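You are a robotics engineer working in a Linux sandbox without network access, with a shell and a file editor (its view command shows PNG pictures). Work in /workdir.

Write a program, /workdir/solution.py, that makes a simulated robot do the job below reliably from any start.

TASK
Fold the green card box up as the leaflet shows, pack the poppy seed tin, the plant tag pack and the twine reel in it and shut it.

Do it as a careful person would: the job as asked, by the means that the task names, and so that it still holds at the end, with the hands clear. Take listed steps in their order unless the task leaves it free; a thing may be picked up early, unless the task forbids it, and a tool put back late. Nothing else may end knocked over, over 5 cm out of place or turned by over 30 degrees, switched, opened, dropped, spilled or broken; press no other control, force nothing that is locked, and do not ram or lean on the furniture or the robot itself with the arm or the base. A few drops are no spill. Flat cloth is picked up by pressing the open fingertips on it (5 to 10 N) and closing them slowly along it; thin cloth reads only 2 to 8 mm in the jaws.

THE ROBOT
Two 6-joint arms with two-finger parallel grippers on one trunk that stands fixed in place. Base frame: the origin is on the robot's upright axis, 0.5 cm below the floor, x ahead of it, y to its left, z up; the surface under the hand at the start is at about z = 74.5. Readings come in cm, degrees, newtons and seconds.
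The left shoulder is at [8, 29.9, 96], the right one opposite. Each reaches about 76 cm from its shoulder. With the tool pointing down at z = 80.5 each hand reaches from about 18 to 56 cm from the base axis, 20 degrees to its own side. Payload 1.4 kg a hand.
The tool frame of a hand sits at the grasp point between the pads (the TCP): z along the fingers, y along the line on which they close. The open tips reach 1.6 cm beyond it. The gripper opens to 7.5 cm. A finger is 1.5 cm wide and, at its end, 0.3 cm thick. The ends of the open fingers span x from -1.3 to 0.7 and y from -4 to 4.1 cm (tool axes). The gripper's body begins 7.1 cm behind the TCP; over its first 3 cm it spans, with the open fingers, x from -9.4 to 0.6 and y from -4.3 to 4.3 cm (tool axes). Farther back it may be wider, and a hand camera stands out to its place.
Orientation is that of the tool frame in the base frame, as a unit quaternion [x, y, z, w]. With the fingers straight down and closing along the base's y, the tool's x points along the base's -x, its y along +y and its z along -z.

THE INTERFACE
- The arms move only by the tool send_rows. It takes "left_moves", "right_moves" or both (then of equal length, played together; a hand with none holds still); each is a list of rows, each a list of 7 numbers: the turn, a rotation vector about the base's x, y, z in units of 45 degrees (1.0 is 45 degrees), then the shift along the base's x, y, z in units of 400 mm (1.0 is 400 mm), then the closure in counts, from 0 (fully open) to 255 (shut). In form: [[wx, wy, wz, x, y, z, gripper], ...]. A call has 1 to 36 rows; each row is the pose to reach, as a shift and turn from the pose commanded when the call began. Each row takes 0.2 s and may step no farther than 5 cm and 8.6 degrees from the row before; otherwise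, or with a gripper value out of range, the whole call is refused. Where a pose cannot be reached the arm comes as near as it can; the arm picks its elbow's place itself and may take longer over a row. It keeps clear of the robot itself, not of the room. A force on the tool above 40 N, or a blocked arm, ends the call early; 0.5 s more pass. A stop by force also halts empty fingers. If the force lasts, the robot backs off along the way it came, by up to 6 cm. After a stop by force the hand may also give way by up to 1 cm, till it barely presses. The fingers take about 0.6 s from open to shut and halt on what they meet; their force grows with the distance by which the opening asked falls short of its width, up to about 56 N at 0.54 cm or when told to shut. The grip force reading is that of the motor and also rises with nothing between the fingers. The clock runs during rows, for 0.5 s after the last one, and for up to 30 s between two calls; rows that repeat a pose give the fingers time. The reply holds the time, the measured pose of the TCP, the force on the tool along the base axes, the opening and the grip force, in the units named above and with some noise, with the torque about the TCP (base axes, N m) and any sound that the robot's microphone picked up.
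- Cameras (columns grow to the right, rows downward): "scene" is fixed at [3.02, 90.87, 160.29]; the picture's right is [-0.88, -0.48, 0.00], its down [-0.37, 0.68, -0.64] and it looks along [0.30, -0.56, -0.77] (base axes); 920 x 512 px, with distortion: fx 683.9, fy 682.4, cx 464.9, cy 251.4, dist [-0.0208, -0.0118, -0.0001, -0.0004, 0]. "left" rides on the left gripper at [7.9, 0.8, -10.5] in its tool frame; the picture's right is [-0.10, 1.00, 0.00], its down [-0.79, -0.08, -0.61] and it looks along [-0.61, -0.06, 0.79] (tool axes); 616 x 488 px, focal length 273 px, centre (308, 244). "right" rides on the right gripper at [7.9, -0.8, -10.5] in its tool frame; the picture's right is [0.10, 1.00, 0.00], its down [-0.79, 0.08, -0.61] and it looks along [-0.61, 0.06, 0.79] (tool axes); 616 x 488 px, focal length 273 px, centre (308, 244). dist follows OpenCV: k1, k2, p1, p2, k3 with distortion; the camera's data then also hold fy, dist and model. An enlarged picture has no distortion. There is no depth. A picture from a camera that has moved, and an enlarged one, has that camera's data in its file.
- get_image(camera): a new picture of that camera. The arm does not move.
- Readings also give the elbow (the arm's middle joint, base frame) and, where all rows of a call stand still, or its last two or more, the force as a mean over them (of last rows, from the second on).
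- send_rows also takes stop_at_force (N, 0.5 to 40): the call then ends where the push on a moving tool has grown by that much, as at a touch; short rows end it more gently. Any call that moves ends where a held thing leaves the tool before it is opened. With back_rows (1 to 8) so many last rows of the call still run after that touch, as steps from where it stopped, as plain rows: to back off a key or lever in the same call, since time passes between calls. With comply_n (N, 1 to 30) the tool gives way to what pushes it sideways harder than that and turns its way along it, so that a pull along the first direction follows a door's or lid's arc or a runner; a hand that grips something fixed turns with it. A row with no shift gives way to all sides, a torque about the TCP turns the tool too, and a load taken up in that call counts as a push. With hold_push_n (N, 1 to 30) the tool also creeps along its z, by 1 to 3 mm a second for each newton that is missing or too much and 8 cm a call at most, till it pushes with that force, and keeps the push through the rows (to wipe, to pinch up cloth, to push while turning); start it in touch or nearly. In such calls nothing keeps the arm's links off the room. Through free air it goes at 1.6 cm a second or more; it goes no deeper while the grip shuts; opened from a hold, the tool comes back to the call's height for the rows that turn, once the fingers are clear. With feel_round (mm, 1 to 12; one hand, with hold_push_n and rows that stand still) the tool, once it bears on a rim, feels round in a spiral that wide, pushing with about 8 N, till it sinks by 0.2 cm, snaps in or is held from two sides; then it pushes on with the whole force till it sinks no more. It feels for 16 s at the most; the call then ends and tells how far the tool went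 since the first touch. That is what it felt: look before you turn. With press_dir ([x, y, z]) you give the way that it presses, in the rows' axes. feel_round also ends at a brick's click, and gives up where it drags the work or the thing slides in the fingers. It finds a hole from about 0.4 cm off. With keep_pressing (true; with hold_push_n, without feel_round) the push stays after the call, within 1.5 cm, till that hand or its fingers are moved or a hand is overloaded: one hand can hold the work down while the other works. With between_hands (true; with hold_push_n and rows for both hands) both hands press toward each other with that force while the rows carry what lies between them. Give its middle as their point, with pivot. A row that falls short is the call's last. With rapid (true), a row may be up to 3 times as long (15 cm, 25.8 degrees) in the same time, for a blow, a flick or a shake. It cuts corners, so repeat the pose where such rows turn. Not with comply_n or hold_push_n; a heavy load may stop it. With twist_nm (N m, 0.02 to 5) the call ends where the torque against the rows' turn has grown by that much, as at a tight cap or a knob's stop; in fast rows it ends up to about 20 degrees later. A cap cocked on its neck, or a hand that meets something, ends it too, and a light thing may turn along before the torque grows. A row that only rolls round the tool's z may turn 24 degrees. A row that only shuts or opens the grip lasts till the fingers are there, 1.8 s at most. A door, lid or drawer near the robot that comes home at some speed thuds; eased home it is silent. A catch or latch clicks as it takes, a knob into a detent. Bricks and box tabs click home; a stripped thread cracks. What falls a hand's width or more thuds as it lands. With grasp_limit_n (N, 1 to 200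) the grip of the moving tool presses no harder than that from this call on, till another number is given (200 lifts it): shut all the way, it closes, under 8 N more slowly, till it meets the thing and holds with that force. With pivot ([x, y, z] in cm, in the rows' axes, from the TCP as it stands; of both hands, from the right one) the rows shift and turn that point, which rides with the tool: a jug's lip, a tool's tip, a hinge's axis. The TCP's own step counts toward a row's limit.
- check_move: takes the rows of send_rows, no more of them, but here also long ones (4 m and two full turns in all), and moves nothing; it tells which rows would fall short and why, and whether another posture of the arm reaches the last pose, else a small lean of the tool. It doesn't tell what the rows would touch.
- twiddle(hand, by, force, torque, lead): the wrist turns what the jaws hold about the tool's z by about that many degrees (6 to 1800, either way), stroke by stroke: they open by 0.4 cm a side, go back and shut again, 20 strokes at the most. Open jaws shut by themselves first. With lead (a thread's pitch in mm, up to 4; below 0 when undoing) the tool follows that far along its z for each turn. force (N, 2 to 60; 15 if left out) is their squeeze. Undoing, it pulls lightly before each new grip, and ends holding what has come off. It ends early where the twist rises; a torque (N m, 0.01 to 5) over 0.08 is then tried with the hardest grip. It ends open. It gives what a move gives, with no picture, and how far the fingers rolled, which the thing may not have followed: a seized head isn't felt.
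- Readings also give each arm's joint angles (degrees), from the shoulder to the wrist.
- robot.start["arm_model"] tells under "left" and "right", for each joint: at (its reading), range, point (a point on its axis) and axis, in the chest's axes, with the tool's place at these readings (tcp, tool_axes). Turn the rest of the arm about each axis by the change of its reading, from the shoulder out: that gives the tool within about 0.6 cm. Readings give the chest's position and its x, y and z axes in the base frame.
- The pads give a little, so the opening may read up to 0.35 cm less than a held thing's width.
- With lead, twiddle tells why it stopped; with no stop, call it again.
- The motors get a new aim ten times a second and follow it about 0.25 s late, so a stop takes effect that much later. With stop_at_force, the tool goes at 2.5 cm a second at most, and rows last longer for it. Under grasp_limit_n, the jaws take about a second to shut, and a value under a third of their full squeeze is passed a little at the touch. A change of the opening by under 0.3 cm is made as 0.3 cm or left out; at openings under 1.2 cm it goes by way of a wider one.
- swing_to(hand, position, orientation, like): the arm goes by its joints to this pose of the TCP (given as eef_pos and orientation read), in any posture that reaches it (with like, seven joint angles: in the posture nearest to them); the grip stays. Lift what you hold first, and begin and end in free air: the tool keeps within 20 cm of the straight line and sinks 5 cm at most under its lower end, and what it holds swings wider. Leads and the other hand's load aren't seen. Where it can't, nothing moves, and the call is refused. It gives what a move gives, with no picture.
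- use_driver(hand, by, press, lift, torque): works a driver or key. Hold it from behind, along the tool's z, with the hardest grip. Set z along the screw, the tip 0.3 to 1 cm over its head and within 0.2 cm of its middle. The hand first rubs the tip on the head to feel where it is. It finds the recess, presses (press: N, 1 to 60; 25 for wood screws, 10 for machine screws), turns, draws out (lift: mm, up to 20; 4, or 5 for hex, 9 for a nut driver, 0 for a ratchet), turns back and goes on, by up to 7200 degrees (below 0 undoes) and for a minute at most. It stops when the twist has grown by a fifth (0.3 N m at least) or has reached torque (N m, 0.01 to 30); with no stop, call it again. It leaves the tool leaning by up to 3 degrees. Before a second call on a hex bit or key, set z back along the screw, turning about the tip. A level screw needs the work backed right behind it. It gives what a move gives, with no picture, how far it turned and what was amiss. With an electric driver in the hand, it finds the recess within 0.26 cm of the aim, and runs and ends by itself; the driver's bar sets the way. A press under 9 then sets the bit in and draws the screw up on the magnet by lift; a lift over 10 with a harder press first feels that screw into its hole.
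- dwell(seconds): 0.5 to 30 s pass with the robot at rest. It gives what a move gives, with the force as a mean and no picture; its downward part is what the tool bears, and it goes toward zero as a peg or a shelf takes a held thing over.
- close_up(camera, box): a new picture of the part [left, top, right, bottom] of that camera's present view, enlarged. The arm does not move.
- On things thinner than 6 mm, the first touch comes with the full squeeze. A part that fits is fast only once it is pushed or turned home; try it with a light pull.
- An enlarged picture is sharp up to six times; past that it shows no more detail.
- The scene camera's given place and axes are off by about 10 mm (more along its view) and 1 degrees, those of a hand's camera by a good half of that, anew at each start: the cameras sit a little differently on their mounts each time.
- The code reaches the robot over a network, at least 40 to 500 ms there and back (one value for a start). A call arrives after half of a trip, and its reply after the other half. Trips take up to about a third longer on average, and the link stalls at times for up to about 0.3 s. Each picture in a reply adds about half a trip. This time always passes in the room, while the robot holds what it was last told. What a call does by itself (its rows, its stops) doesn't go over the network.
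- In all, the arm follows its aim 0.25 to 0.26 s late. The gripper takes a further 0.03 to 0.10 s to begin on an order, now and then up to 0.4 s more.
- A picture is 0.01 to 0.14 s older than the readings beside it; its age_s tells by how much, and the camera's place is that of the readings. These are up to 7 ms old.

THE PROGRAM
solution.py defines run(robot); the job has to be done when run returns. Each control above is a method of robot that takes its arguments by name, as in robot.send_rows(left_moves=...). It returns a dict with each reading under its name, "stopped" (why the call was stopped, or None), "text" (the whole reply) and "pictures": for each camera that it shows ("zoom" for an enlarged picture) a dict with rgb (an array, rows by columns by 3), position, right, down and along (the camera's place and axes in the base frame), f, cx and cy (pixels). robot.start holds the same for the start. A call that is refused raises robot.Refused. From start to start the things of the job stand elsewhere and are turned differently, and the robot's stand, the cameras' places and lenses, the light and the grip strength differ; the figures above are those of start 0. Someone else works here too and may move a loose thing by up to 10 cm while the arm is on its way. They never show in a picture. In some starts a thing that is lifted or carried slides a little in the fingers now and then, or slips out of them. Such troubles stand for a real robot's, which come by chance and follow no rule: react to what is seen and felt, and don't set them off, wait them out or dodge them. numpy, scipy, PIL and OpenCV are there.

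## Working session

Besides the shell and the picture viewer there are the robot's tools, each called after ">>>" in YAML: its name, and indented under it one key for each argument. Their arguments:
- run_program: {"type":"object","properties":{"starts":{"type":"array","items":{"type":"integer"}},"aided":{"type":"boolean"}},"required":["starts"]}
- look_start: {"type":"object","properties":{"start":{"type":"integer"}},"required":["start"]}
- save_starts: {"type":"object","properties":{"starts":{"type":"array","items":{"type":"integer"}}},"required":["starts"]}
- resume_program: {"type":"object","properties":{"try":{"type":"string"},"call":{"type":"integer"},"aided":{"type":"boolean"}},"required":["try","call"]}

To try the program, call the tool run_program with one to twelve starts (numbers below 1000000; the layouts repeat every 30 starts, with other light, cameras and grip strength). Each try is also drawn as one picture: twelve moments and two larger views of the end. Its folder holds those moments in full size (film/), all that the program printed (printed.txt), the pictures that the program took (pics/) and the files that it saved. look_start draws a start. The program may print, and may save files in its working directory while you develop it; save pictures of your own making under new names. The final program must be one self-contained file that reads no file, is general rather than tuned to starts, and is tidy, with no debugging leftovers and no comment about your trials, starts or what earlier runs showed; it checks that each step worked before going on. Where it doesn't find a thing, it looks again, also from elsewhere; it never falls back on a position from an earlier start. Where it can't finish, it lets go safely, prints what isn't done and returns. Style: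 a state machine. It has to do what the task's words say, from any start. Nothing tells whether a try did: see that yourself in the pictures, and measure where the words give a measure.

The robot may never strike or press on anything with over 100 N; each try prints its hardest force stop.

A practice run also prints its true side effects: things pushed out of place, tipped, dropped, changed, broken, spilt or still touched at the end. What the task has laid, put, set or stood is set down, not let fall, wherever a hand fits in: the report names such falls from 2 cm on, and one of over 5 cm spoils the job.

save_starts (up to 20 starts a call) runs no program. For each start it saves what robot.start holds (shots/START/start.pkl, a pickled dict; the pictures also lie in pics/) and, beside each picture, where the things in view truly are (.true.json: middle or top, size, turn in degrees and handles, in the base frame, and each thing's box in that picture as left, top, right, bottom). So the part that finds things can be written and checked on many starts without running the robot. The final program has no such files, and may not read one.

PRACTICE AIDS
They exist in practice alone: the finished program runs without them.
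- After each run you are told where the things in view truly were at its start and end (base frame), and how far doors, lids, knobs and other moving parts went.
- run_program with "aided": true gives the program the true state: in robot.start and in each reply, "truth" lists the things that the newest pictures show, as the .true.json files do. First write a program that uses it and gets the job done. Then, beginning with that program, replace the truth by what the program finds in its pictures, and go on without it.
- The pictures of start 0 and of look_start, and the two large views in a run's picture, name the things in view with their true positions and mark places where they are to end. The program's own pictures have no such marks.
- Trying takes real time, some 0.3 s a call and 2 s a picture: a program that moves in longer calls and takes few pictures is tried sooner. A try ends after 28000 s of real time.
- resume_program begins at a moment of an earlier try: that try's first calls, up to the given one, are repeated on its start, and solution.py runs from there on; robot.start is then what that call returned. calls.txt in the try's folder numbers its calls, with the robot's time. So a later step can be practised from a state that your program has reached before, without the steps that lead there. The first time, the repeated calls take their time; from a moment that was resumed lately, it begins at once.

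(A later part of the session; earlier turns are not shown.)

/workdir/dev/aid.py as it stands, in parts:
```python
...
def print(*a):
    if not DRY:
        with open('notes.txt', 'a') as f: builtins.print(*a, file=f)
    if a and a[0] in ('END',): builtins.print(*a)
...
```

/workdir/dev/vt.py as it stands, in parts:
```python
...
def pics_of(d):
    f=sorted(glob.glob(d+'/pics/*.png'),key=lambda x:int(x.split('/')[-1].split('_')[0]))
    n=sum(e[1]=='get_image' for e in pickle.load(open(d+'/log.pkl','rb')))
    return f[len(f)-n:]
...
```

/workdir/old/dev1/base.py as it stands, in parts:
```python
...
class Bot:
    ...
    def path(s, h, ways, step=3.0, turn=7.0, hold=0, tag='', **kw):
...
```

```bash
cd /workdir && for d in runs/116_start*; do echo "== $d: $(wc -l < $d/printed.txt) lines"; cut -c1-200 $d/printed.txt | head -8; done; ls runs/116_start136 runs/116_start136/film | head -40; ls runs/116_start136/pics | tail -30
```

```text
== runs/116_start135: 1 lines
right_side: stopped in row 1 (right hand): the arm was blocked; the commanded pose is now the measured one
== runs/116_start136: 1 lines
pack_tin: the poppy seed tin has slipped from the fingers
== runs/116_start137: 1 lines
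pack_reel: the fingers have not got hold of the twine reel
== runs/116_start138: 0 lines
== runs/116_start139: 0 lines
== runs/116_start140: 0 lines
== runs/116_start141: 0 lines
== runs/116_start142: 0 lines
== runs/116_start143: 0 lines
== runs/116_start144: 0 lines
== runs/116_start155: 0 lines
== runs/116_start162: 0 lines
runs/116_start136:
calls.txt
film
film.png
pics
printed.txt
solution.py

runs/116_start136/film:
00_0s.png
01_29s.png
02_89s.png
03_124s.png
04_180s.png
05_256s.png
06_402s.png
07_551s.png
08_684s.png
09_805s.png
10_1000s.png
11_1144s.png
685_left.json
685_left.png
709_left.json
709_left.png
710_right.json
710_right.png
713_left.json
713_left.png
718_right.json
718_right.png
724_right.json
724_right.png
752_left.json
752_left.png
753_right.json
753_right.png
756_left.json
756_left.png
770_left.json
770_left.png
771_right.json
771_right.png
796_left.json
796_left.png
797_right.json
797_right.png
834_left.json
834_left.png
835_right.json
835_right.png
```

View /workdir/runs/116_start136/film.png

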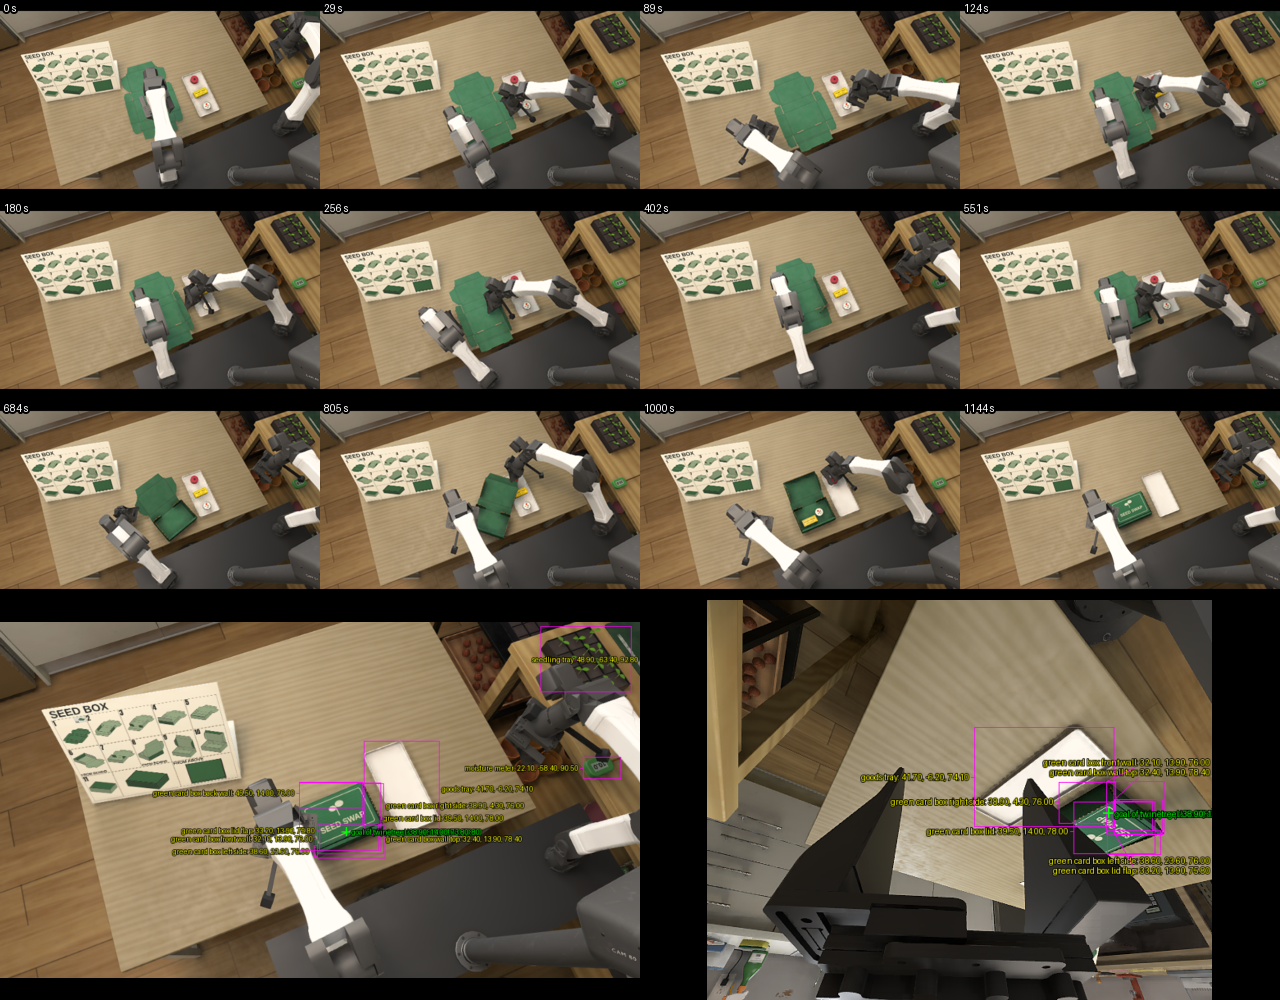

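```bash
cd /workdir && cat > /tmp/mont.py <<'E'
import glob,os,cv2,numpy as np
ds=sorted(glob.glob('runs/116_start*'))
for k in (7,8,9):
    print(k,[os.path.basename(sorted(glob.glob(d+'/pics/*.png'),key=lambda p:int(os.path.basename(p).split('_')[0]))[-k]) for d in ds])
tiles=[]
for d in ds:
    f=sorted(glob.glob(d+'/film/*.png'))[-1]
    im=cv2.imread(f); h,w=im.shape[:2]
    im=cv2.resize(im[int(h*.15):int(h*.85),int(w*.3):int(w*.8)],(400,312))
    cv2.putText(im,d[-3:],(5,22),0,.7,(0,255,255),2); tiles.append(im)
cv2.imwrite('end116.png',np.vstack([np.hstack(tiles[i:i+4]) for i in range(0,12,4)]))
tiles=[]
for d in ds:
    ps=sorted(glob.glob(d+'/pics/*_right.png'),key=lambda p:int(os.path.basename(p).split('_')[0]))
    im=cv2.resize(cv2.imread(ps[-4]),(400,317))
    cv2.putText(im,d[-3:]+' '+os.path.basename(ps[-4]),(5,22),0,.6,(0,255,255),2); tiles.append(im)
cv2.imwrite('packed116.png',np.vstack([np.hstack(tiles[i:i+4]) for i in range(0,12,4)]))
E
python3 /tmp/mont.py
```

```text
7 ['817_left.png', '756_left.png', '811_left.png', '738_left.png', '825_left.png', '755_left.png', '780_left.png', '757_left.png', '729_left.png', '731_left.png', '866_left.png', '757_left.png']
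8 ['814_right.png', '753_right.png', '808_right.png', '735_right.png', '822_right.png', '752_right.png', '777_right.png', '754_right.png', '726_right.png', '728_right.png', '863_right.png', '754_right.png']
9 ['813_left.png', '752_left.png', '807_left.png', '734_left.png', '821_left.png', '751_left.png', '776_left.png', '753_left.png', '725_left.png', '727_left.png', '862_left.png', '753_left.png']
```

View /workdir/packed116.png

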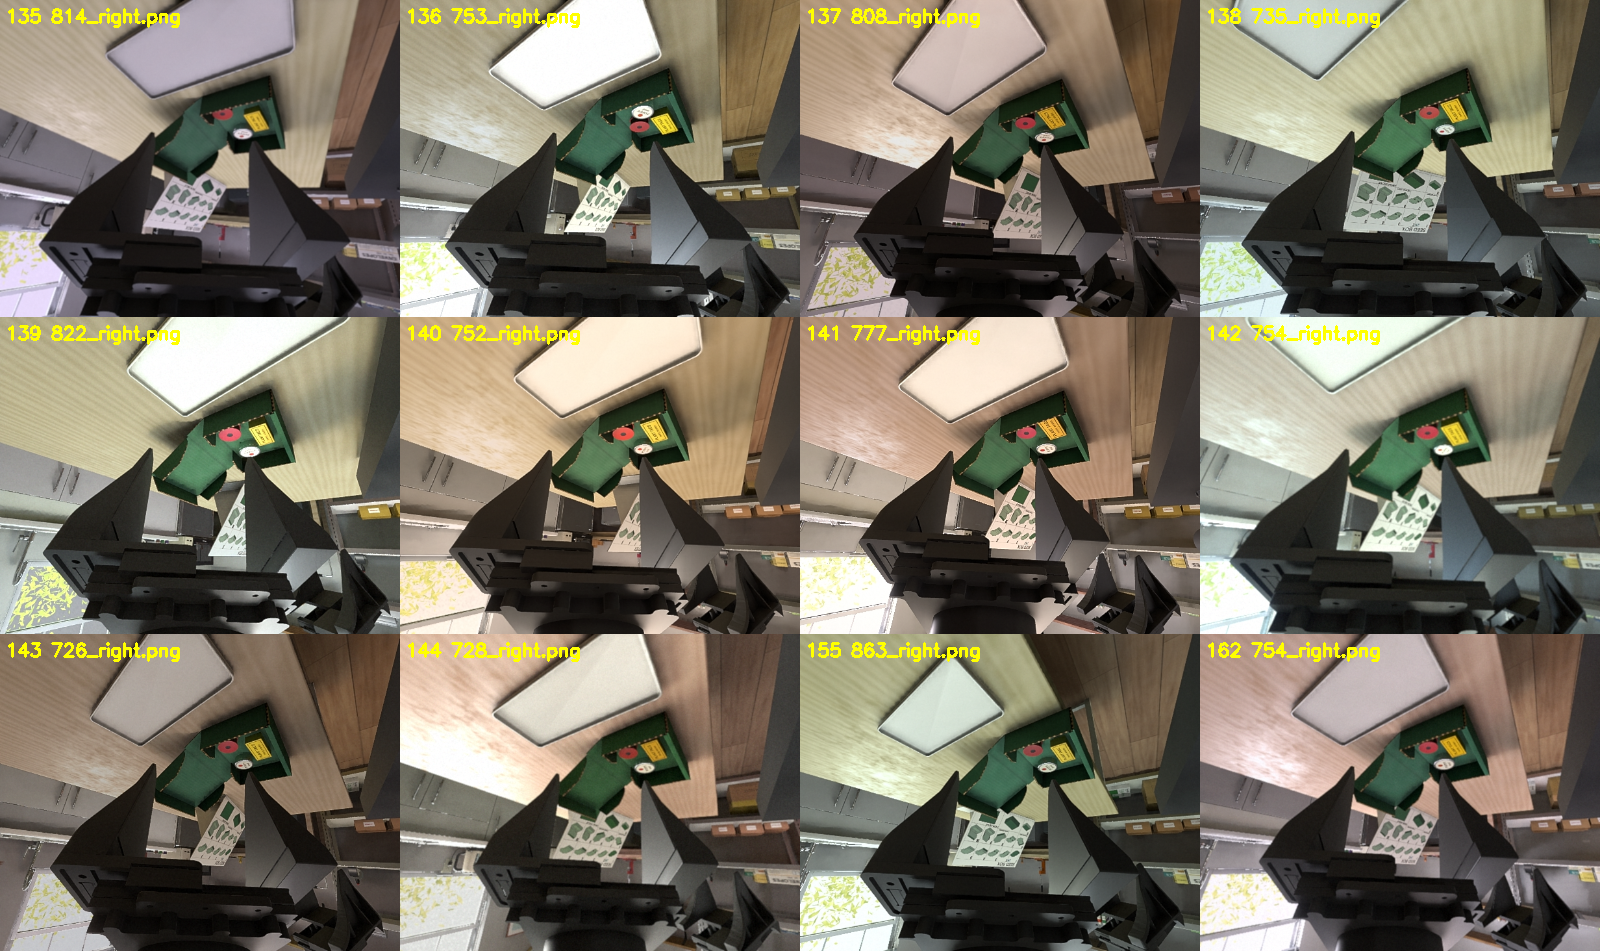

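View /workdir/end116.png

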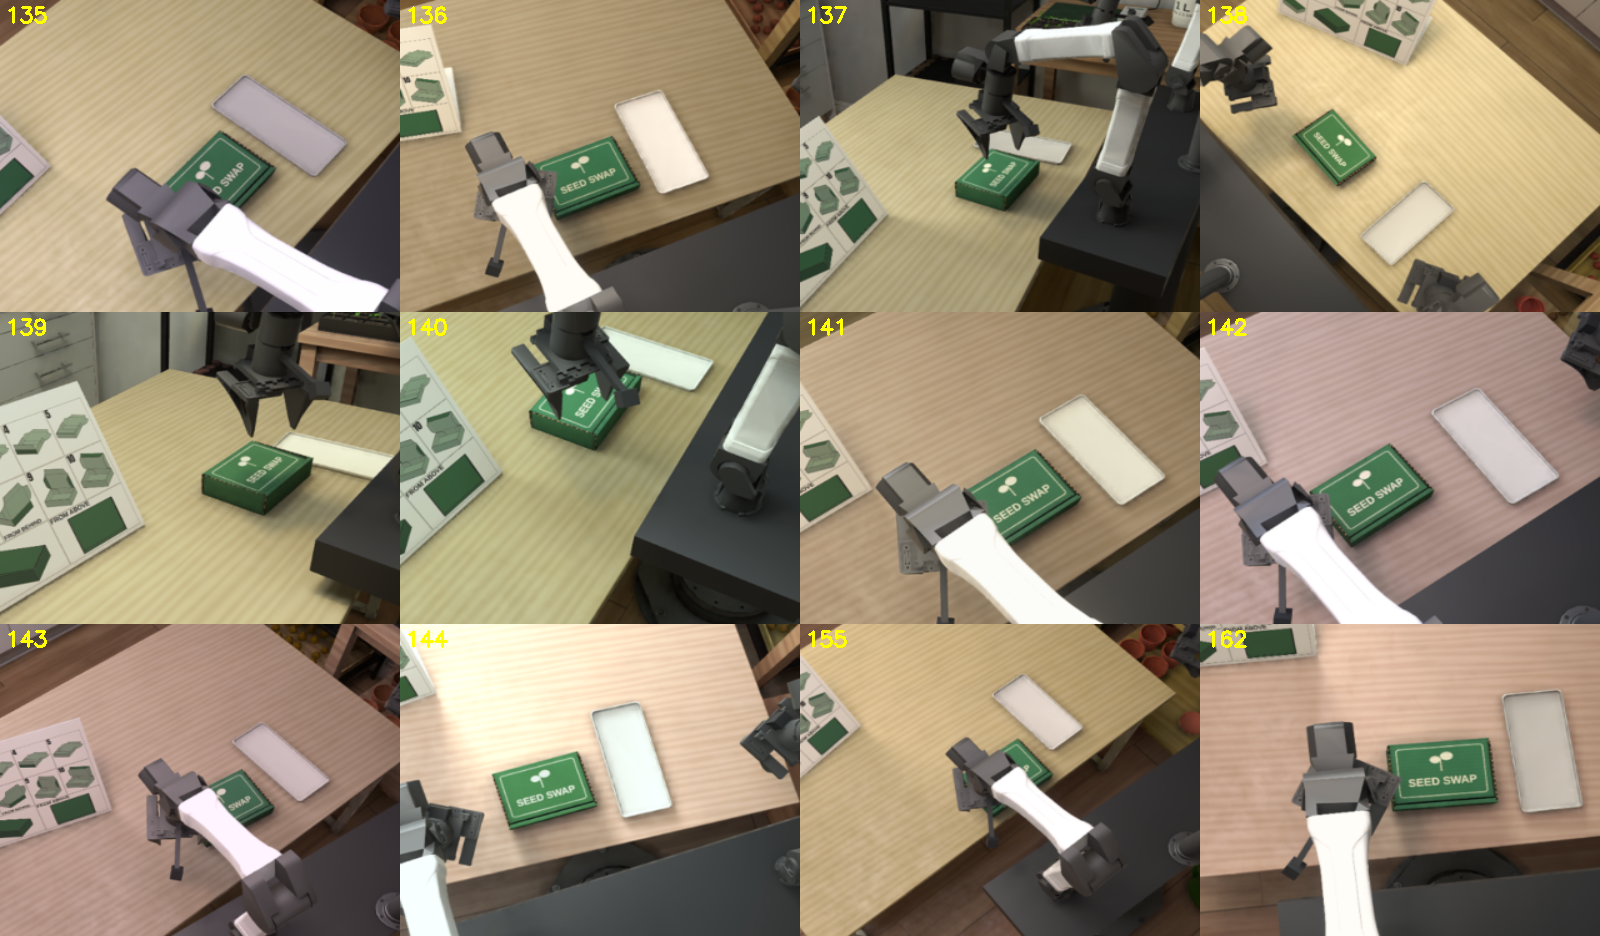

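```bash
cd /workdir && grep -n -i -E "stopped|blocked|left the|thud|slip" runs/116_start135/calls.txt runs/116_start136/calls.txt runs/116_start137/calls.txt | cut -c1-330 | head -20; head -3 runs/116_start136/calls.txt | cut -c1-300; grep -n "slipped" -B45 -A25 solution.py | sed -n 1,150p
```

```text
1 0.2 s get_image
2 0.6 s get_image
3 1.0 s get_image
1087-        self.box = self.box.but({panel: rest})
1088-        self.look(arm)
1089-
1090-    def carried(self, panel, spot, T, boxes, **more):
1091-        """Waypoints of a hand that has pinched a panel at spot, as the box goes through these states."""
1092-        grip = self.box.frame(panel)[0].T @ T
1093-        return [dict(p=box.on(panel, *spot), R=box.frame(panel)[0] @ grip, **more) for box in boxes]
1094-
1095-    def pinch(self, arm, way, gap, via=()):
1096-        """Come in from above, or along the fingers by way of other postures, and shut them on the card."""
1097-        above = dict(p=way["p"] + 4 * Z, R=way["R"], gap=gap)
1098-        first, *more = [dict(p=w["p"] - 2.4 * w["R"][:, 2], R=w["R"], gap=gap) for w in via] or [above]
1099-        self.let_go(arm)
1100-        self.park(self.other(arm))
1101-        arm.move(*self.travel(arm, first), *more, dict(p=[way, *via][-1]["p"], n=4), dict(p=way["p"], gap=0, n=5), rest=2)
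1102-        if not 0.08 < arm.opening() < 0.7:
1103-            raise Trouble("the fingers have not got hold of the card")
1104-
1105-    def unpinch(self, arm, gap, out=Z):
1106-        """Open the fingers and draw them off the card."""
1107-        arm.move(dict(force=NO_FORCE), dict(gap=gap, n=4), dict(p=arm.target()[0] + 4 * out, n=3))
1108-
1109-    def tilt_front(self, arm):
1110-        """Break the front crease by tipping the box over it while the front wall stays on the table."""
1111-        panel = sided("side", arm.side)
1112-        T = rot(self.box.R[:, 0], arm.side * (self.box.angles[panel] - 90)) @ self.T(arm, 180, 18, 0)
1113-        flat = self.box.but({"front": 0})
1114-        ways = self.carried(panel, (-4.2, 11.2 * arm.side), T,
1115-                            [flat.but({"front": th}, "front") for th in np.linspace(0, 52, 12)], force=-4 * Z)
1116-        self.pinch(arm, ways[0], 2.5)
1117-        arm.move(*ways)
1118-        self.bot.wait(3.0)
1119-        arm.move(*ways[::-1])
1120-        self.unpinch(arm, 2.5)
1121-        self.box = self.box.but({"front": 23})
1122-        self.look(arm)
1123-
1124-    def roll_front(self, arm):
1125-        """Stand the front wall up, bend its top over the ears and stroke the inner wall down."""
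1126-        sd = arm.side
1127-        spot, bent = np.array([-15.3, 5.3 * sd]), self.front_bend()
1128-        nearer = np.interp(bent, [10, 30], [0, 1.8])  # a wall once bent gives way more: keep farther from its edge
1129-
1130-        def check(most):
1131-            if (arm.target()[0] - arm.tip()[0]) @ self.box.R[:, 0] > most:
1132:                raise Trouble("the front wall has slipped past the finger")
1133-
1134-        def make(extra):
1135-            T, ways = self.T(arm, 90, 33, 90, extra), []
1136-            finger = np.sign(T[:, 1] @ self.box.R[:, 0])
1137-            for turn in np.arange(20, 271, 10.0):
1138-                bend = max(np.interp(turn, [20, 50], [0, np.clip(bent, 10, 80)]), turn - 90)
1139-                top = min(0.85 * bend, 90)
1140-                box = self.box.but({"front": turn - bend, "top": top, "inner": bend - top})
1141-                pad = touch(box, "inner", spot + [np.interp(turn, [160, 200], [nearer, 0]), 0], T, 0, finger)
1142-                reach = (self.box.R.T @ (pad - self.box.p))[0] + 6.81
1143-                gap = 0.0 if turn < 90 else float(np.clip(reach + np.interp(turn, [180, 220], [1.0, 0]), 0, 7.5))
1144-                normal = box.frame("inner")[0][:, 2]
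1145-                force = normal * np.interp(turn, [90, 120], [2, 4])
1146-                if turn > 180:
1147-                    force = -np.interp(turn, [190, 230, 270], [4.5, 5, 6]) * Z + self.box.R[:, 0] * 2
1148-                ways.append(dict(p=self.above(pad - T[:, 1] * finger * gap / 2, 1.3 if turn < 90 else 0.3), R=T, gap=gap,
1149-                                 force=force, n=1 + (turn > 180), axes=box.frame("inner")[0]))
1150-            return ways
1151-        ways = self.within_reach(arm, make)
1152-        if bent > 95:
1153-            # A wall that has sprung back keeps its bends: the near finger stands it up, then the far one steps on the inner wall.
1154-            behind = [dict(ways[0], p=self.box.at(u + 3.75, spot[1], z), gap=7.5, force=NO_FORCE)
1155-                      for u, z in ((-12, 3.2), (-8, 3.4), (-6.8, 3.6), (-6.9, 4.4))]
1156-            rising, bending, sinking = behind[:2], behind[2:], [dict(ways[18], force=NO_FORCE, n=5)] + ways[18:23]
1157-        else:
--
1322-        confirmed = None  # the thing, if a look from elsewhere finds it where the close one did not
1323-        for _ in range(4):
1324-            thing = self.goods[name]
1325-            arm, take, put = self.grips(name, there)
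1326-            _, closing, along = take["R"].T
1327-            self.park(self.other(arm), thing.p[1] if arm is self.left else self.box.p[1] + 8)
1328-            arm.move(*self.travel(arm, dict(take, p=take["p"] - 7 * along, gap=7.5)), rest=1)
1329-            view = arm.view()
1330-            now = find_goods(view, thing.p, 2, 1.3).get(name) or find_goods(view, thing.p, 12).get(name) or confirmed
1331-            if now is None:
1332-                now = self.spot(name, [thing.p])
1333-                confirmed = now if np.linalg.norm(now.p - thing.p) < 1 else None
1334-            elif np.linalg.norm(now.p - thing.p) < 2:
1335-                shift = now.p - thing.p
1336-                return arm, dict(take, p=take["p"] + (shift + closing * (shift @ closing)) / 2), put
1337-            self.goods[name] = now
1338-        raise Trouble(f"the {name} does not stay where it was seen")
1339-
1340-    def pick_up(self, arm, name, take):
1341-        """Grip one of the goods. The fingers feel for the tray's floor and close above it, so as not to drag it along."""
1342-        thing, along = self.goods[name], take["R"][:, 2]
1343-        arm.move(dict(take, p=take["p"] - 2.7 * along, n=3), rest=1)
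1344-        p = take["p"] + 0.7 * (arm.target()[0] - arm.tip()[0])
1345-        arm.move(dict(p=p, n=4), dict(p=p - 0.6 * Z, force=-Z, n=3), rest=1)
1346-        floor = arm.tip()[0][2]
1347-        if floor - take["p"][2] > 1.1:
1348-            raise Trouble(f"a finger has come down on the {name}")
1349-        for rise in (0.15, 0.45, 0.8):
1350-            if arm.tip()[0][2] < floor + 0.3:
1351-                arm.move(dict(p=np.r_[p[:2], floor + rise], force=NO_FORCE, n=2), rest=1)
1352-        arm.move(dict(gap=0, n=3), rest=4, grasp_limit_n=12)
1353-        if abs(arm.opening() - thing.width) > 1:
1354-            raise Trouble(f"the fingers have not got hold of the {name}")
1355-        self.carrying = arm, dict(p=take["p"], R=take["R"])
1356-
1357-    def put_down(self, arm, name, put):
1358-        """Carry what the hand holds low round the raised lid and over the wall, and set it down."""
1359-        p, width = arm.target()[0], arm.opening()
1360-        u, v, _ = self.box.R.T @ (p - self.box.p)
1361-        arm.move(dict(p=p + 3 * Z, n=4), dict(p=self.box.at(min(u, 2), np.clip(v, -17, 17), CARRY + 0.3), n=3), step=1.5)
1362-        if arm.opening() > width - 1:
1363-            arm.move(dict(p=put["p"] + CARRY * Z, R=put["R"]), dict(p=put["p"] + 2.9 * Z, n=3), rest=1, step=1.5)
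1364-            place = put["p"] + (arm.target()[0] - arm.tip()[0]) * [0.7, 0.7, 0]
1365-        if arm.opening() < width - 1:
1366-            self.carrying = None
1367:            raise Trouble(f"the {name} has slipped from the fingers")
1368-        arm.move(dict(p=place + 0.7 * Z, n=2), dict(p=place - 0.3 * Z, force=-Z, n=4), rest=1)
1369-        if arm.tip()[0][2] - place[2] > 1.3 and arm.opening() > width - 1:
1370-            raise Trouble(f"the {name} does not come down to the floor of the box")
1371-        self.carrying = None
1372-        arm.move(dict(gap=width + 0.9, force=NO_FORCE, n=3), rest=2)
1373-        arm.move(dict(p=place + CARRY * Z, n=4), grasp_limit_n=200)
1374-
1375-    def release(self):
1376-        """Put back what is being carried, take the load off both hands, open them a little and draw them out."""
1377-        self.bot.wait(0.5)
1378-        for arm in self.bot.arms:
1379-            if arm.stopped:
1380-                arm.cmd = (*arm.measured(), arm.cmd[2])
1381-            arm.settle()
1382-            arm.restart()
1383-        if self.carrying:
1384-            (arm, take), self.carrying = self.carrying, None
1385-            arm.move(dict(p=self.above(arm.tip()[0], CARRY)), dict(take, p=take["p"] + CARRY * Z), dict(take, n=6), rest=1)
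1386-        self.holder = None
1387-        for arm in self.bot.arms:
1388-            p, T = arm.tip()
1389-            arm.move(dict(gap=min(7.5, arm.opening() + 1.2), n=4), grasp_limit_n=12)
1390-            for way in (2 * Z - 2 * T[:, 2], -2 * T[:, 2], 2 * Z):
1391-                if p[2] < self.box.p[2] + 16 and arm.margin(p + way, T) > 2:
1392-                    with contextlib.suppress(OutOfReach):
1393-                        arm.move(dict(p=p + way, n=6))
1394-                        break
1395-            arm.move(dict(), grasp_limit_n=200)
1396-
1397-    def on_lid(self, arm, back, lid, inset=3.5, lean=0.0, gap=7.5, tuck=None):
1398-        """The far finger on the lid, inset from its front edge; given tuck, the near finger bends the flap to that angle."""
1399-        box, v = self.box.but({"back": back, "lid": lid, "tuck": tuck or self.box.angles["tuck"]}), 0.5 * arm.side
```

```bash
cd /workdir && grep -n "^CARRY" solution.py; python3 - <<'E'
import glob,os,json,cv2,numpy as np
d='runs/116_start136'
ps=sorted(glob.glob(d+'/pics/*.png'),key=lambda p:int(os.path.basename(p).split('_')[0]))
sel=ps[-26:-14]
t=[]
for p in sel:
    im=cv2.resize(cv2.imread(p),(400,317)); cv2.putText(im,os.path.basename(p),(5,22),0,.6,(0,255,255),2); t.append(im)
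cv2.imwrite('slip136.png',np.vstack([np.hstack(t[i:i+4]) for i in range(0,12,4)]))
E
cmp solution.py runs/116_start136/solution.py && echo same; grep -n -i -E "start [0-9]|trial|earlier run|debug|truth|open\(|imwrite|pickle|TODO" solution.py | head; grep -n "print(" solution.py; cp solution.py old/final_ctx16.py
```

```text
825:CARRY = 6.3  # height at which goods go over the wall
same
398:        trial, score = box.moved(turn=turn), 0
402:                rays = np.array([trial.on(name, *c) for c in PANELS[name][3]]) - view.p
408:            best = top, trial.moved(np.r_[corner + (np.array(place) + 70) * cell - box.p[:2], 0])
433:        trials = [result[1].but({name: angle}) for angle in range(2, 150, 6)]
434:        result = best(result, fit(min(trials, key=lambda trial: mismatch(trial, result[2])), (6, 4, 3, 3)))
555:def footprint(thing):
1266:        u, v, _ = ((footprint(thing) - self.box.p) @ self.box.R).T
1272:        others = cKDTree(np.vstack([[0, 0, 0], *(footprint(self.goods[other]) for other in self.goods if other != name)]))
1279:                    room = min(others.query(footprint(there))[0].min(), 0.9)
1285:        obstacles = [footprint(self.goods[other]) - down * Z for other in self.goods if other != name for down in (0, 0.8, 1.6)]
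1781:        print("Not done:", ", ".join(step for step in done if not done[step]) or "draw the hands away")
1792:            print(f"{state.__name__}: {trouble}")
```

View /workdir/slip136.png

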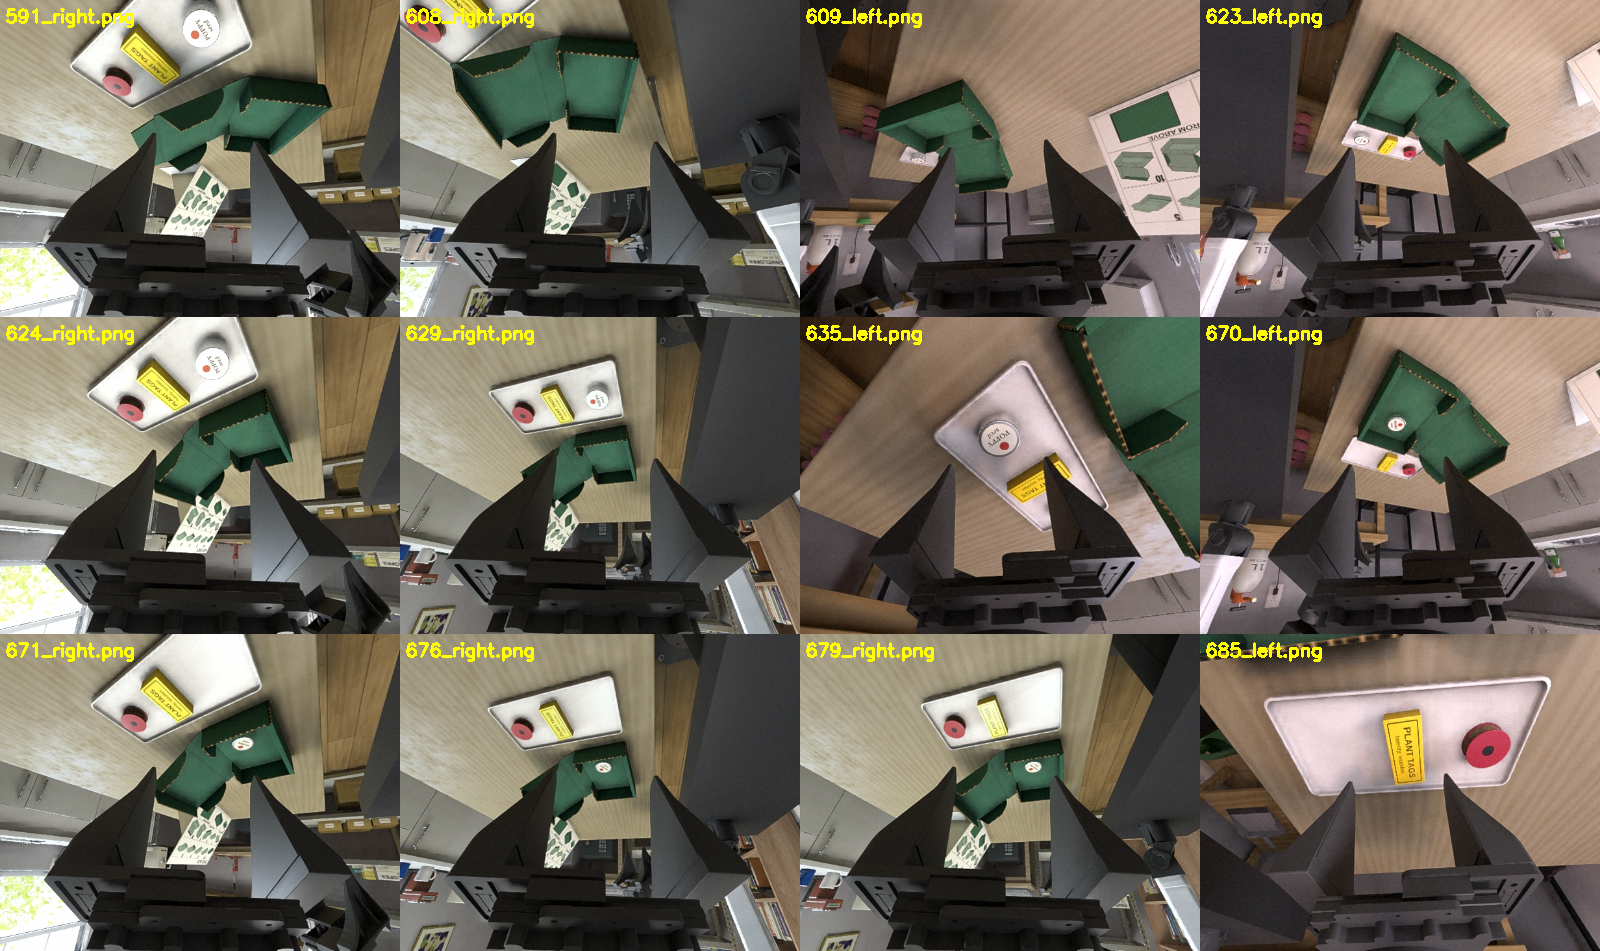

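>>> run_program:
  starts: [145,146,147,148,149,150,151,152,153,154,156,157]

```text
start 145: the program ran to its end; ended at 1022 s after 780 calls; force stops 0; side effects: none; picture: runs/117_start145/film.png
truly, at the start (base frame, cm): green card box middle [32.9, 21.2, 75.0], turned -85.0 degrees; poppy seed tin middle [25.6, -5.5, 76.1], turned -85.0 degrees; green card box inside top [33.1, 21.3, 75.1], turned -85.0 degrees; plant tag pack middle [33.6, -4.8, 76.1], turned -81.0 degrees; twine reel middle [41.6, -4.1, 76.3], turned -85.0 degrees; moisture meter middle [20.2, -58.9, 91.8], turned 95.0 degrees; green card box left side middle [31.9, 33.2, 75.0], turned to 0.0 degrees (shut 90.0, open 0.0); green card box left back ear middle [40.8, 34.0, 75.0], turned to 0.0 degrees (shut 90.0, open 0.0); green card box back wall middle [41.9, 22.0, 75.0], turned to -0.0 degrees (shut 90.0, open 0.0); green card box left front ear middle [22.7, 32.4, 75.0], turned to -0.0 degrees (shut 90.0, open 0.0); green card box front wall middle [23.9, 20.5, 75.0], turned to -0.0 degrees (shut 90.0, open 0.0); green card box left lid wing middle [49.7, 33.7, 75.0], turned to 0.0 degrees (shut 90.0, open 0.0); green card box wall top middle [21.2, 20.2, 75.0], turned to -0.0 degrees (shut 90.0, open 0.0); green card box lid middle [50.4, 22.8, 75.0], turned to -0.0 degrees (shut 90.0, open 0.0); seedling tray middle [47.5, -60.8, 94.5], turned 95.0 degrees; green card box inner wall middle [18.6, 20.0, 75.0], turned to 0.0 degrees (shut 90.0, open 0.0)
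truly, at the end (base frame, cm): green card box inside top [37.9, 16.8, 75.1], turned -92.0 degrees; moisture meter middle [20.2, -58.9, 91.8], turned 95.0 degrees; green card box left side middle [38.0, 26.4, 77.4], turned to 90.3 degrees (shut 90.0, open 0.0); green card box left lid wing middle [38.5, 25.9, 77.6], turned to 93.1 degrees (shut 90.0, open 0.0); green card box wall top middle [31.4, 17.0, 79.7], turned to 90.6 degrees (shut 90.0, open 0.0); green card box lid middle [38.4, 16.8, 79.4], turned to 95.5 degrees (shut 90.0, open 0.0); green card box front wall middle [31.0, 17.0, 77.4], turned to 89.4 degrees (shut 90.0, open 0.0); green card box lid flap middle [32.2, 17.0, 77.1], turned to 84.1 degrees (shut 90.0, open 0.0); green card box back wall middle [44.5, 16.6, 77.4], turned to 87.5 degrees (shut 90.0, open 0.0); green card box right lid wing middle [38.0, 7.6, 77.6], turned to 90.6 degrees (shut 90.0, open 0.0); green card box right side middle [37.4, 7.2, 77.4], turned to 89.8 degrees (shut 90.0, open 0.0); seedling tray middle [47.5, -60.8, 94.5], turned 95.0 degrees; goods tray middle [33.6, -4.8, 75.5], turned -85.0 degrees; seed box leaflet middle [60.1, 60.3, 88.1], turned -70.0 degrees; copper watering jug middle [-0.4, -67.0, 97.1], turned -65.0 degrees
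truly, parts that move: green card box left side turns from 90 (shut) to 0 (open) degrees: 0 at the start, 0 to 142.4 on the way, 90.3 at the end; green card box left back ear turns from 90 (shut) to 0 (open) degrees: 0 at the start, -17.6 to 154.6 on the way, 89.4 at the end; green card box back wall turns from 90 (shut) to 0 (open) degrees: -0 at the start, -0.8 to 90.7 on the way, 87.5 at the end; green card box left front ear turns from 90 (shut) to 0 (open) degrees: -0 at the start, -17.6 to 126.3 on the way, 89.6 at the end; green card box front wall turns from 90 (shut) to 0 (open) degrees: -0 at the start, -0 to 90.6 on the way, 89.4 at the end; green card box left lid wing turns from 90 (shut) to 0 (open) degrees: 0 at the start, 0 to 156.9 on the way, 93.1 at the end; green card box wall top turns from 90 (shut) to 0 (open) degrees: -0 at the start, -0 to 98.3 on the way, 90.6 at the end; green card box lid turns from 90 (shut) to 0 (open) degrees: -0 at the start, -1.1 to 95.6 on the way, 95.5 at the end

start 146: the program ran to its end; ended at 1141 s after 832 calls; force stops 0; side effects: none; picture: runs/117_start146/film.png
truly, at the start (base frame, cm): green card box middle [43.7, 12.6, 74.4], turned -87.0 degrees; poppy seed tin middle [35.6, -13.9, 75.7], turned -87.0 degrees; green card box inside top [43.9, 12.6, 74.6], turned -87.0 degrees; plant tag pack middle [43.6, -13.4, 75.6], turned -83.0 degrees; twine reel middle [51.6, -13.0, 75.7], turned -87.0 degrees; green card box right front ear middle [35.1, 0.1, 74.4], turned to -0.0 degrees (shut 90.0, open 0.0); goods tray middle [43.6, -13.4, 74.9], turned -87.0 degrees; green card box inner wall middle [29.4, 11.8, 74.4], turned to 0.0 degrees (shut 90.0, open 0.0); green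 card box wall top middle [32.0, 12.0, 74.4], turned to -0.0 degrees (shut 90.0, open 0.0); green card box right side middle [44.4, 0.6, 74.4], turned to 0.0 degrees (shut 90.0, open 0.0); green card box front wall middle [34.7, 12.1, 74.4], turned to -0.0 degrees (shut 90.0, open 0.0); green card box left front ear middle [33.8, 24.1, 74.4], turned to -0.0 degrees (shut 90.0, open 0.0); green card box right back ear middle [53.3, 1.1, 74.4], turned to 0.0 degrees (shut 90.0, open 0.0); green card box left side middle [43.1, 24.6, 74.4], turned to 0.0 degrees (shut 90.0, open 0.0); green card box back wall middle [52.7, 13.1, 74.4], turned to -0.0 degrees (shut 90.0, open 0.0); green card box right lid wing middle [62.1, 2.6, 74.4], turned to 0.0 degrees (shut 90.0, open 0.0)
truly, at the end (base frame, cm): green card box middle [39.5, 11.1, 74.4], turned -90.0 degrees; green card box inside top [39.6, 11.1, 74.6], turned -90.0 degrees; green card box left side middle [39.5, 20.7, 76.8], turned to 90.9 degrees (shut 90.0, open 0.0); green card box left lid wing middle [40.1, 20.2, 77.0], turned to 92.6 degrees (shut 90.0, open 0.0); green card box wall top middle [33.1, 11.1, 79.1], turned to 90.8 degrees (shut 90.0, open 0.0); green card box lid middle [40.2, 11.1, 78.8], turned to 95.5 degrees (shut 90.0, open 0.0); green card box front wall middle [32.8, 11.1, 76.8], turned to 89.4 degrees (shut 90.0, open 0.0); green card box inner wall middle [33.5, 11.1, 76.8], turned to 88.4 degrees (shut 90.0, open 0.0); green card box lid flap middle [33.9, 11.1, 76.6], turned to 84.1 degrees (shut 90.0, open 0.0); green card box back wall middle [46.2, 11.0, 76.8], turned to 87.5 degrees (shut 90.0, open 0.0); goods tray middle [43.6, -13.4, 74.9], turned -87.0 degrees; green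 card box right side middle [39.4, 1.4, 76.8], turned to 89.8 degrees (shut 90.0, open 0.0); seed box leaflet middle [69.3, 48.5, 87.6], turned -69.0 degrees
truly, parts that move: green card box right front ear turns from 90 (shut) to 0 (open) degrees: -0 at the start, -10 to 117.6 on the way, 89.6 at the end; green card box inner wall turns from 90 (shut) to 0 (open) degrees: 0 at the start, 0 to 107.2 on the way, 88.4 at the end; green card box wall top turns from 90 (shut) to 0 (open) degrees: -0 at the start, -0 to 98.3 on the way, 90.8 at the end; green card box right side turns from 90 (shut) to 0 (open) degrees: 0 at the start, 0 to 139.3 on the way, 89.8 at the end; green card box front wall turns from 90 (shut) to 0 (open) degrees: -0 at the start, -0 to 90.6 on the way, 89.4 at the end; green card box left front ear turns from 90 (shut) to 0 (open) degrees: -0 at the start, -14.5 to 125.5 on the way, 89.6 at the end; green card box right back ear turns from 90 (shut) to 0 (open) degrees: 0 at the start, -10 to 162.4 on the way, 89.6 at the end; green card box left side turns from 90 (shut) to 0 (open) degrees: 0 at the start, 0 to 141.4 on the way, 90.9 at the end
pack_reel: the fingers have not got hold of the twine reel

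start 147: the program ran to its end; ended at 1051 s after 774 calls; force stops 0; side effects: none; picture: runs/117_start147/film.png
truly, at the start (base frame, cm): green card box middle [48.7, 7.3, 74.6], turned -97.0 degrees; poppy seed tin middle [34.0, -20.6, 75.8], turned -94.0 degrees; green card box inside top [48.8, 7.3, 74.8], turned -97.0 degrees; plant tag pack middle [42.0, -21.2, 75.8], turned -90.0 degrees; twine reel middle [50.0, -21.7, 75.8], turned -94.0 degrees; moisture meter middle [19.4, -71.5, 91.5], turned 85.0 degrees; green card box inner wall middle [34.4, 9.2, 74.6], turned to 0.0 degrees (shut 90.0, open 0.0); green card box wall top middle [37.0, 8.8, 74.6], turned to -0.0 degrees (shut 90.0, open 0.0); seedling tray middle [45.9, -78.2, 94.0], turned 85.0 degrees; green card box front wall middle [39.7, 8.5, 74.6], turned to -0.0 degrees (shut 90.0, open 0.0); green card box right front ear middle [37.9, -3.4, 74.6], turned to -0.0 degrees (shut 90.0, open 0.0); green card box left front ear middle [41.1, 20.4, 74.6], turned to -0.0 degrees (shut 90.0, open 0.0); green card box right side middle [47.1, -4.6, 74.6], turned to 0.0 degrees (shut 90.0, open 0.0); copper watering jug middle [-2.3, -76.0, 96.7], turned -75.0 degrees; green card box left side middle [50.2, 19.2, 74.6], turned to 0.0 degrees (shut 90.0, open 0.0); green card box back wall middle [57.6, 6.2, 74.6], turned to -0.0 degrees (shut 90.0, open 0.0)
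truly, at the end (base frame, cm): green card box middle [37.0, 12.6, 74.6], turned -88.0 degrees; green card box inside top [37.1, 12.6, 74.8], turned -88.0 degrees; green card box left side middle [36.6, 22.2, 77.0], turned to 91.5 degrees (shut 90.0, open 0.0); green card box left lid wing middle [37.1, 21.8, 77.3], turned to 93.2 degrees (shut 90.0, open 0.0); green card box wall top middle [30.6, 12.4, 79.4], turned to 86.1 degrees (shut 90.0, open 0.0); goods tray middle [42.0, -21.2, 75.1], turned -94.0 degrees; green card box lid middle [37.7, 12.7, 79.0], turned to 95.5 degrees (shut 90.0, open 0.0); green card box inner wall middle [31.0, 12.4, 77.1], turned to 93.0 degrees (shut 90.0, open 0.0); green card box front wall middle [30.3, 12.4, 77.0], turned to 89.4 degrees (shut 90.0, open 0.0); green card box lid flap middle [31.4, 12.4, 76.8], turned to 84.1 degrees (shut 90.0, open 0.0); green card box back wall middle [43.7, 12.9, 77.0], turned to 87.5 degrees (shut 90.0, open 0.0); moisture meter middle [19.4, -71.5, 91.5], turned 85.0 degrees; green card box right side middle [37.3, 3.0, 77.0], turned to 89.8 degrees (shut 90.0, open 0.0)
truly, parts that move: green card box inner wall turns from 90 (shut) to 0 (open) degrees: 0 at the start, 0 to 110.5 on the way, 93 at the end; green card box wall top turns from 90 (shut) to 0 (open) degrees: -0 at the start, -0 to 98.2 on the way, 86.1 at the end; green card box front wall turns from 90 (shut) to 0 (open) degrees: -0 at the start, -0 to 90.6 on the way, 89.4 at the end; green card box right front ear turns from 90 (shut) to 0 (open) degrees: -0 at the start, -10.4 to 119.5 on the way, 89.6 at the end; green card box left front ear turns from 90 (shut) to 0 (open) degrees: -0 at the start, -11.1 to 119.4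 on the way, 89.6 at the end; green card box right side turns from 90 (shut) to 0 (open) degrees: 0 at the start, 0 to 139.5 on the way, 89.8 at the end; green card box left side turns from 90 (shut) to 0 (open) degrees: 0 at the start, 0 to 139.8 on the way, 91.5 at the end; green card box back wall turns from 90 (shut) to 0 (open) degrees: -0 at the start, -0.8 to 90.6 on the way, 87.5 at the end

start 148: the program ran to its end; ended at 1133 s after 746 calls; force stops 0; side effects: none; picture: runs/117_start148/film.png
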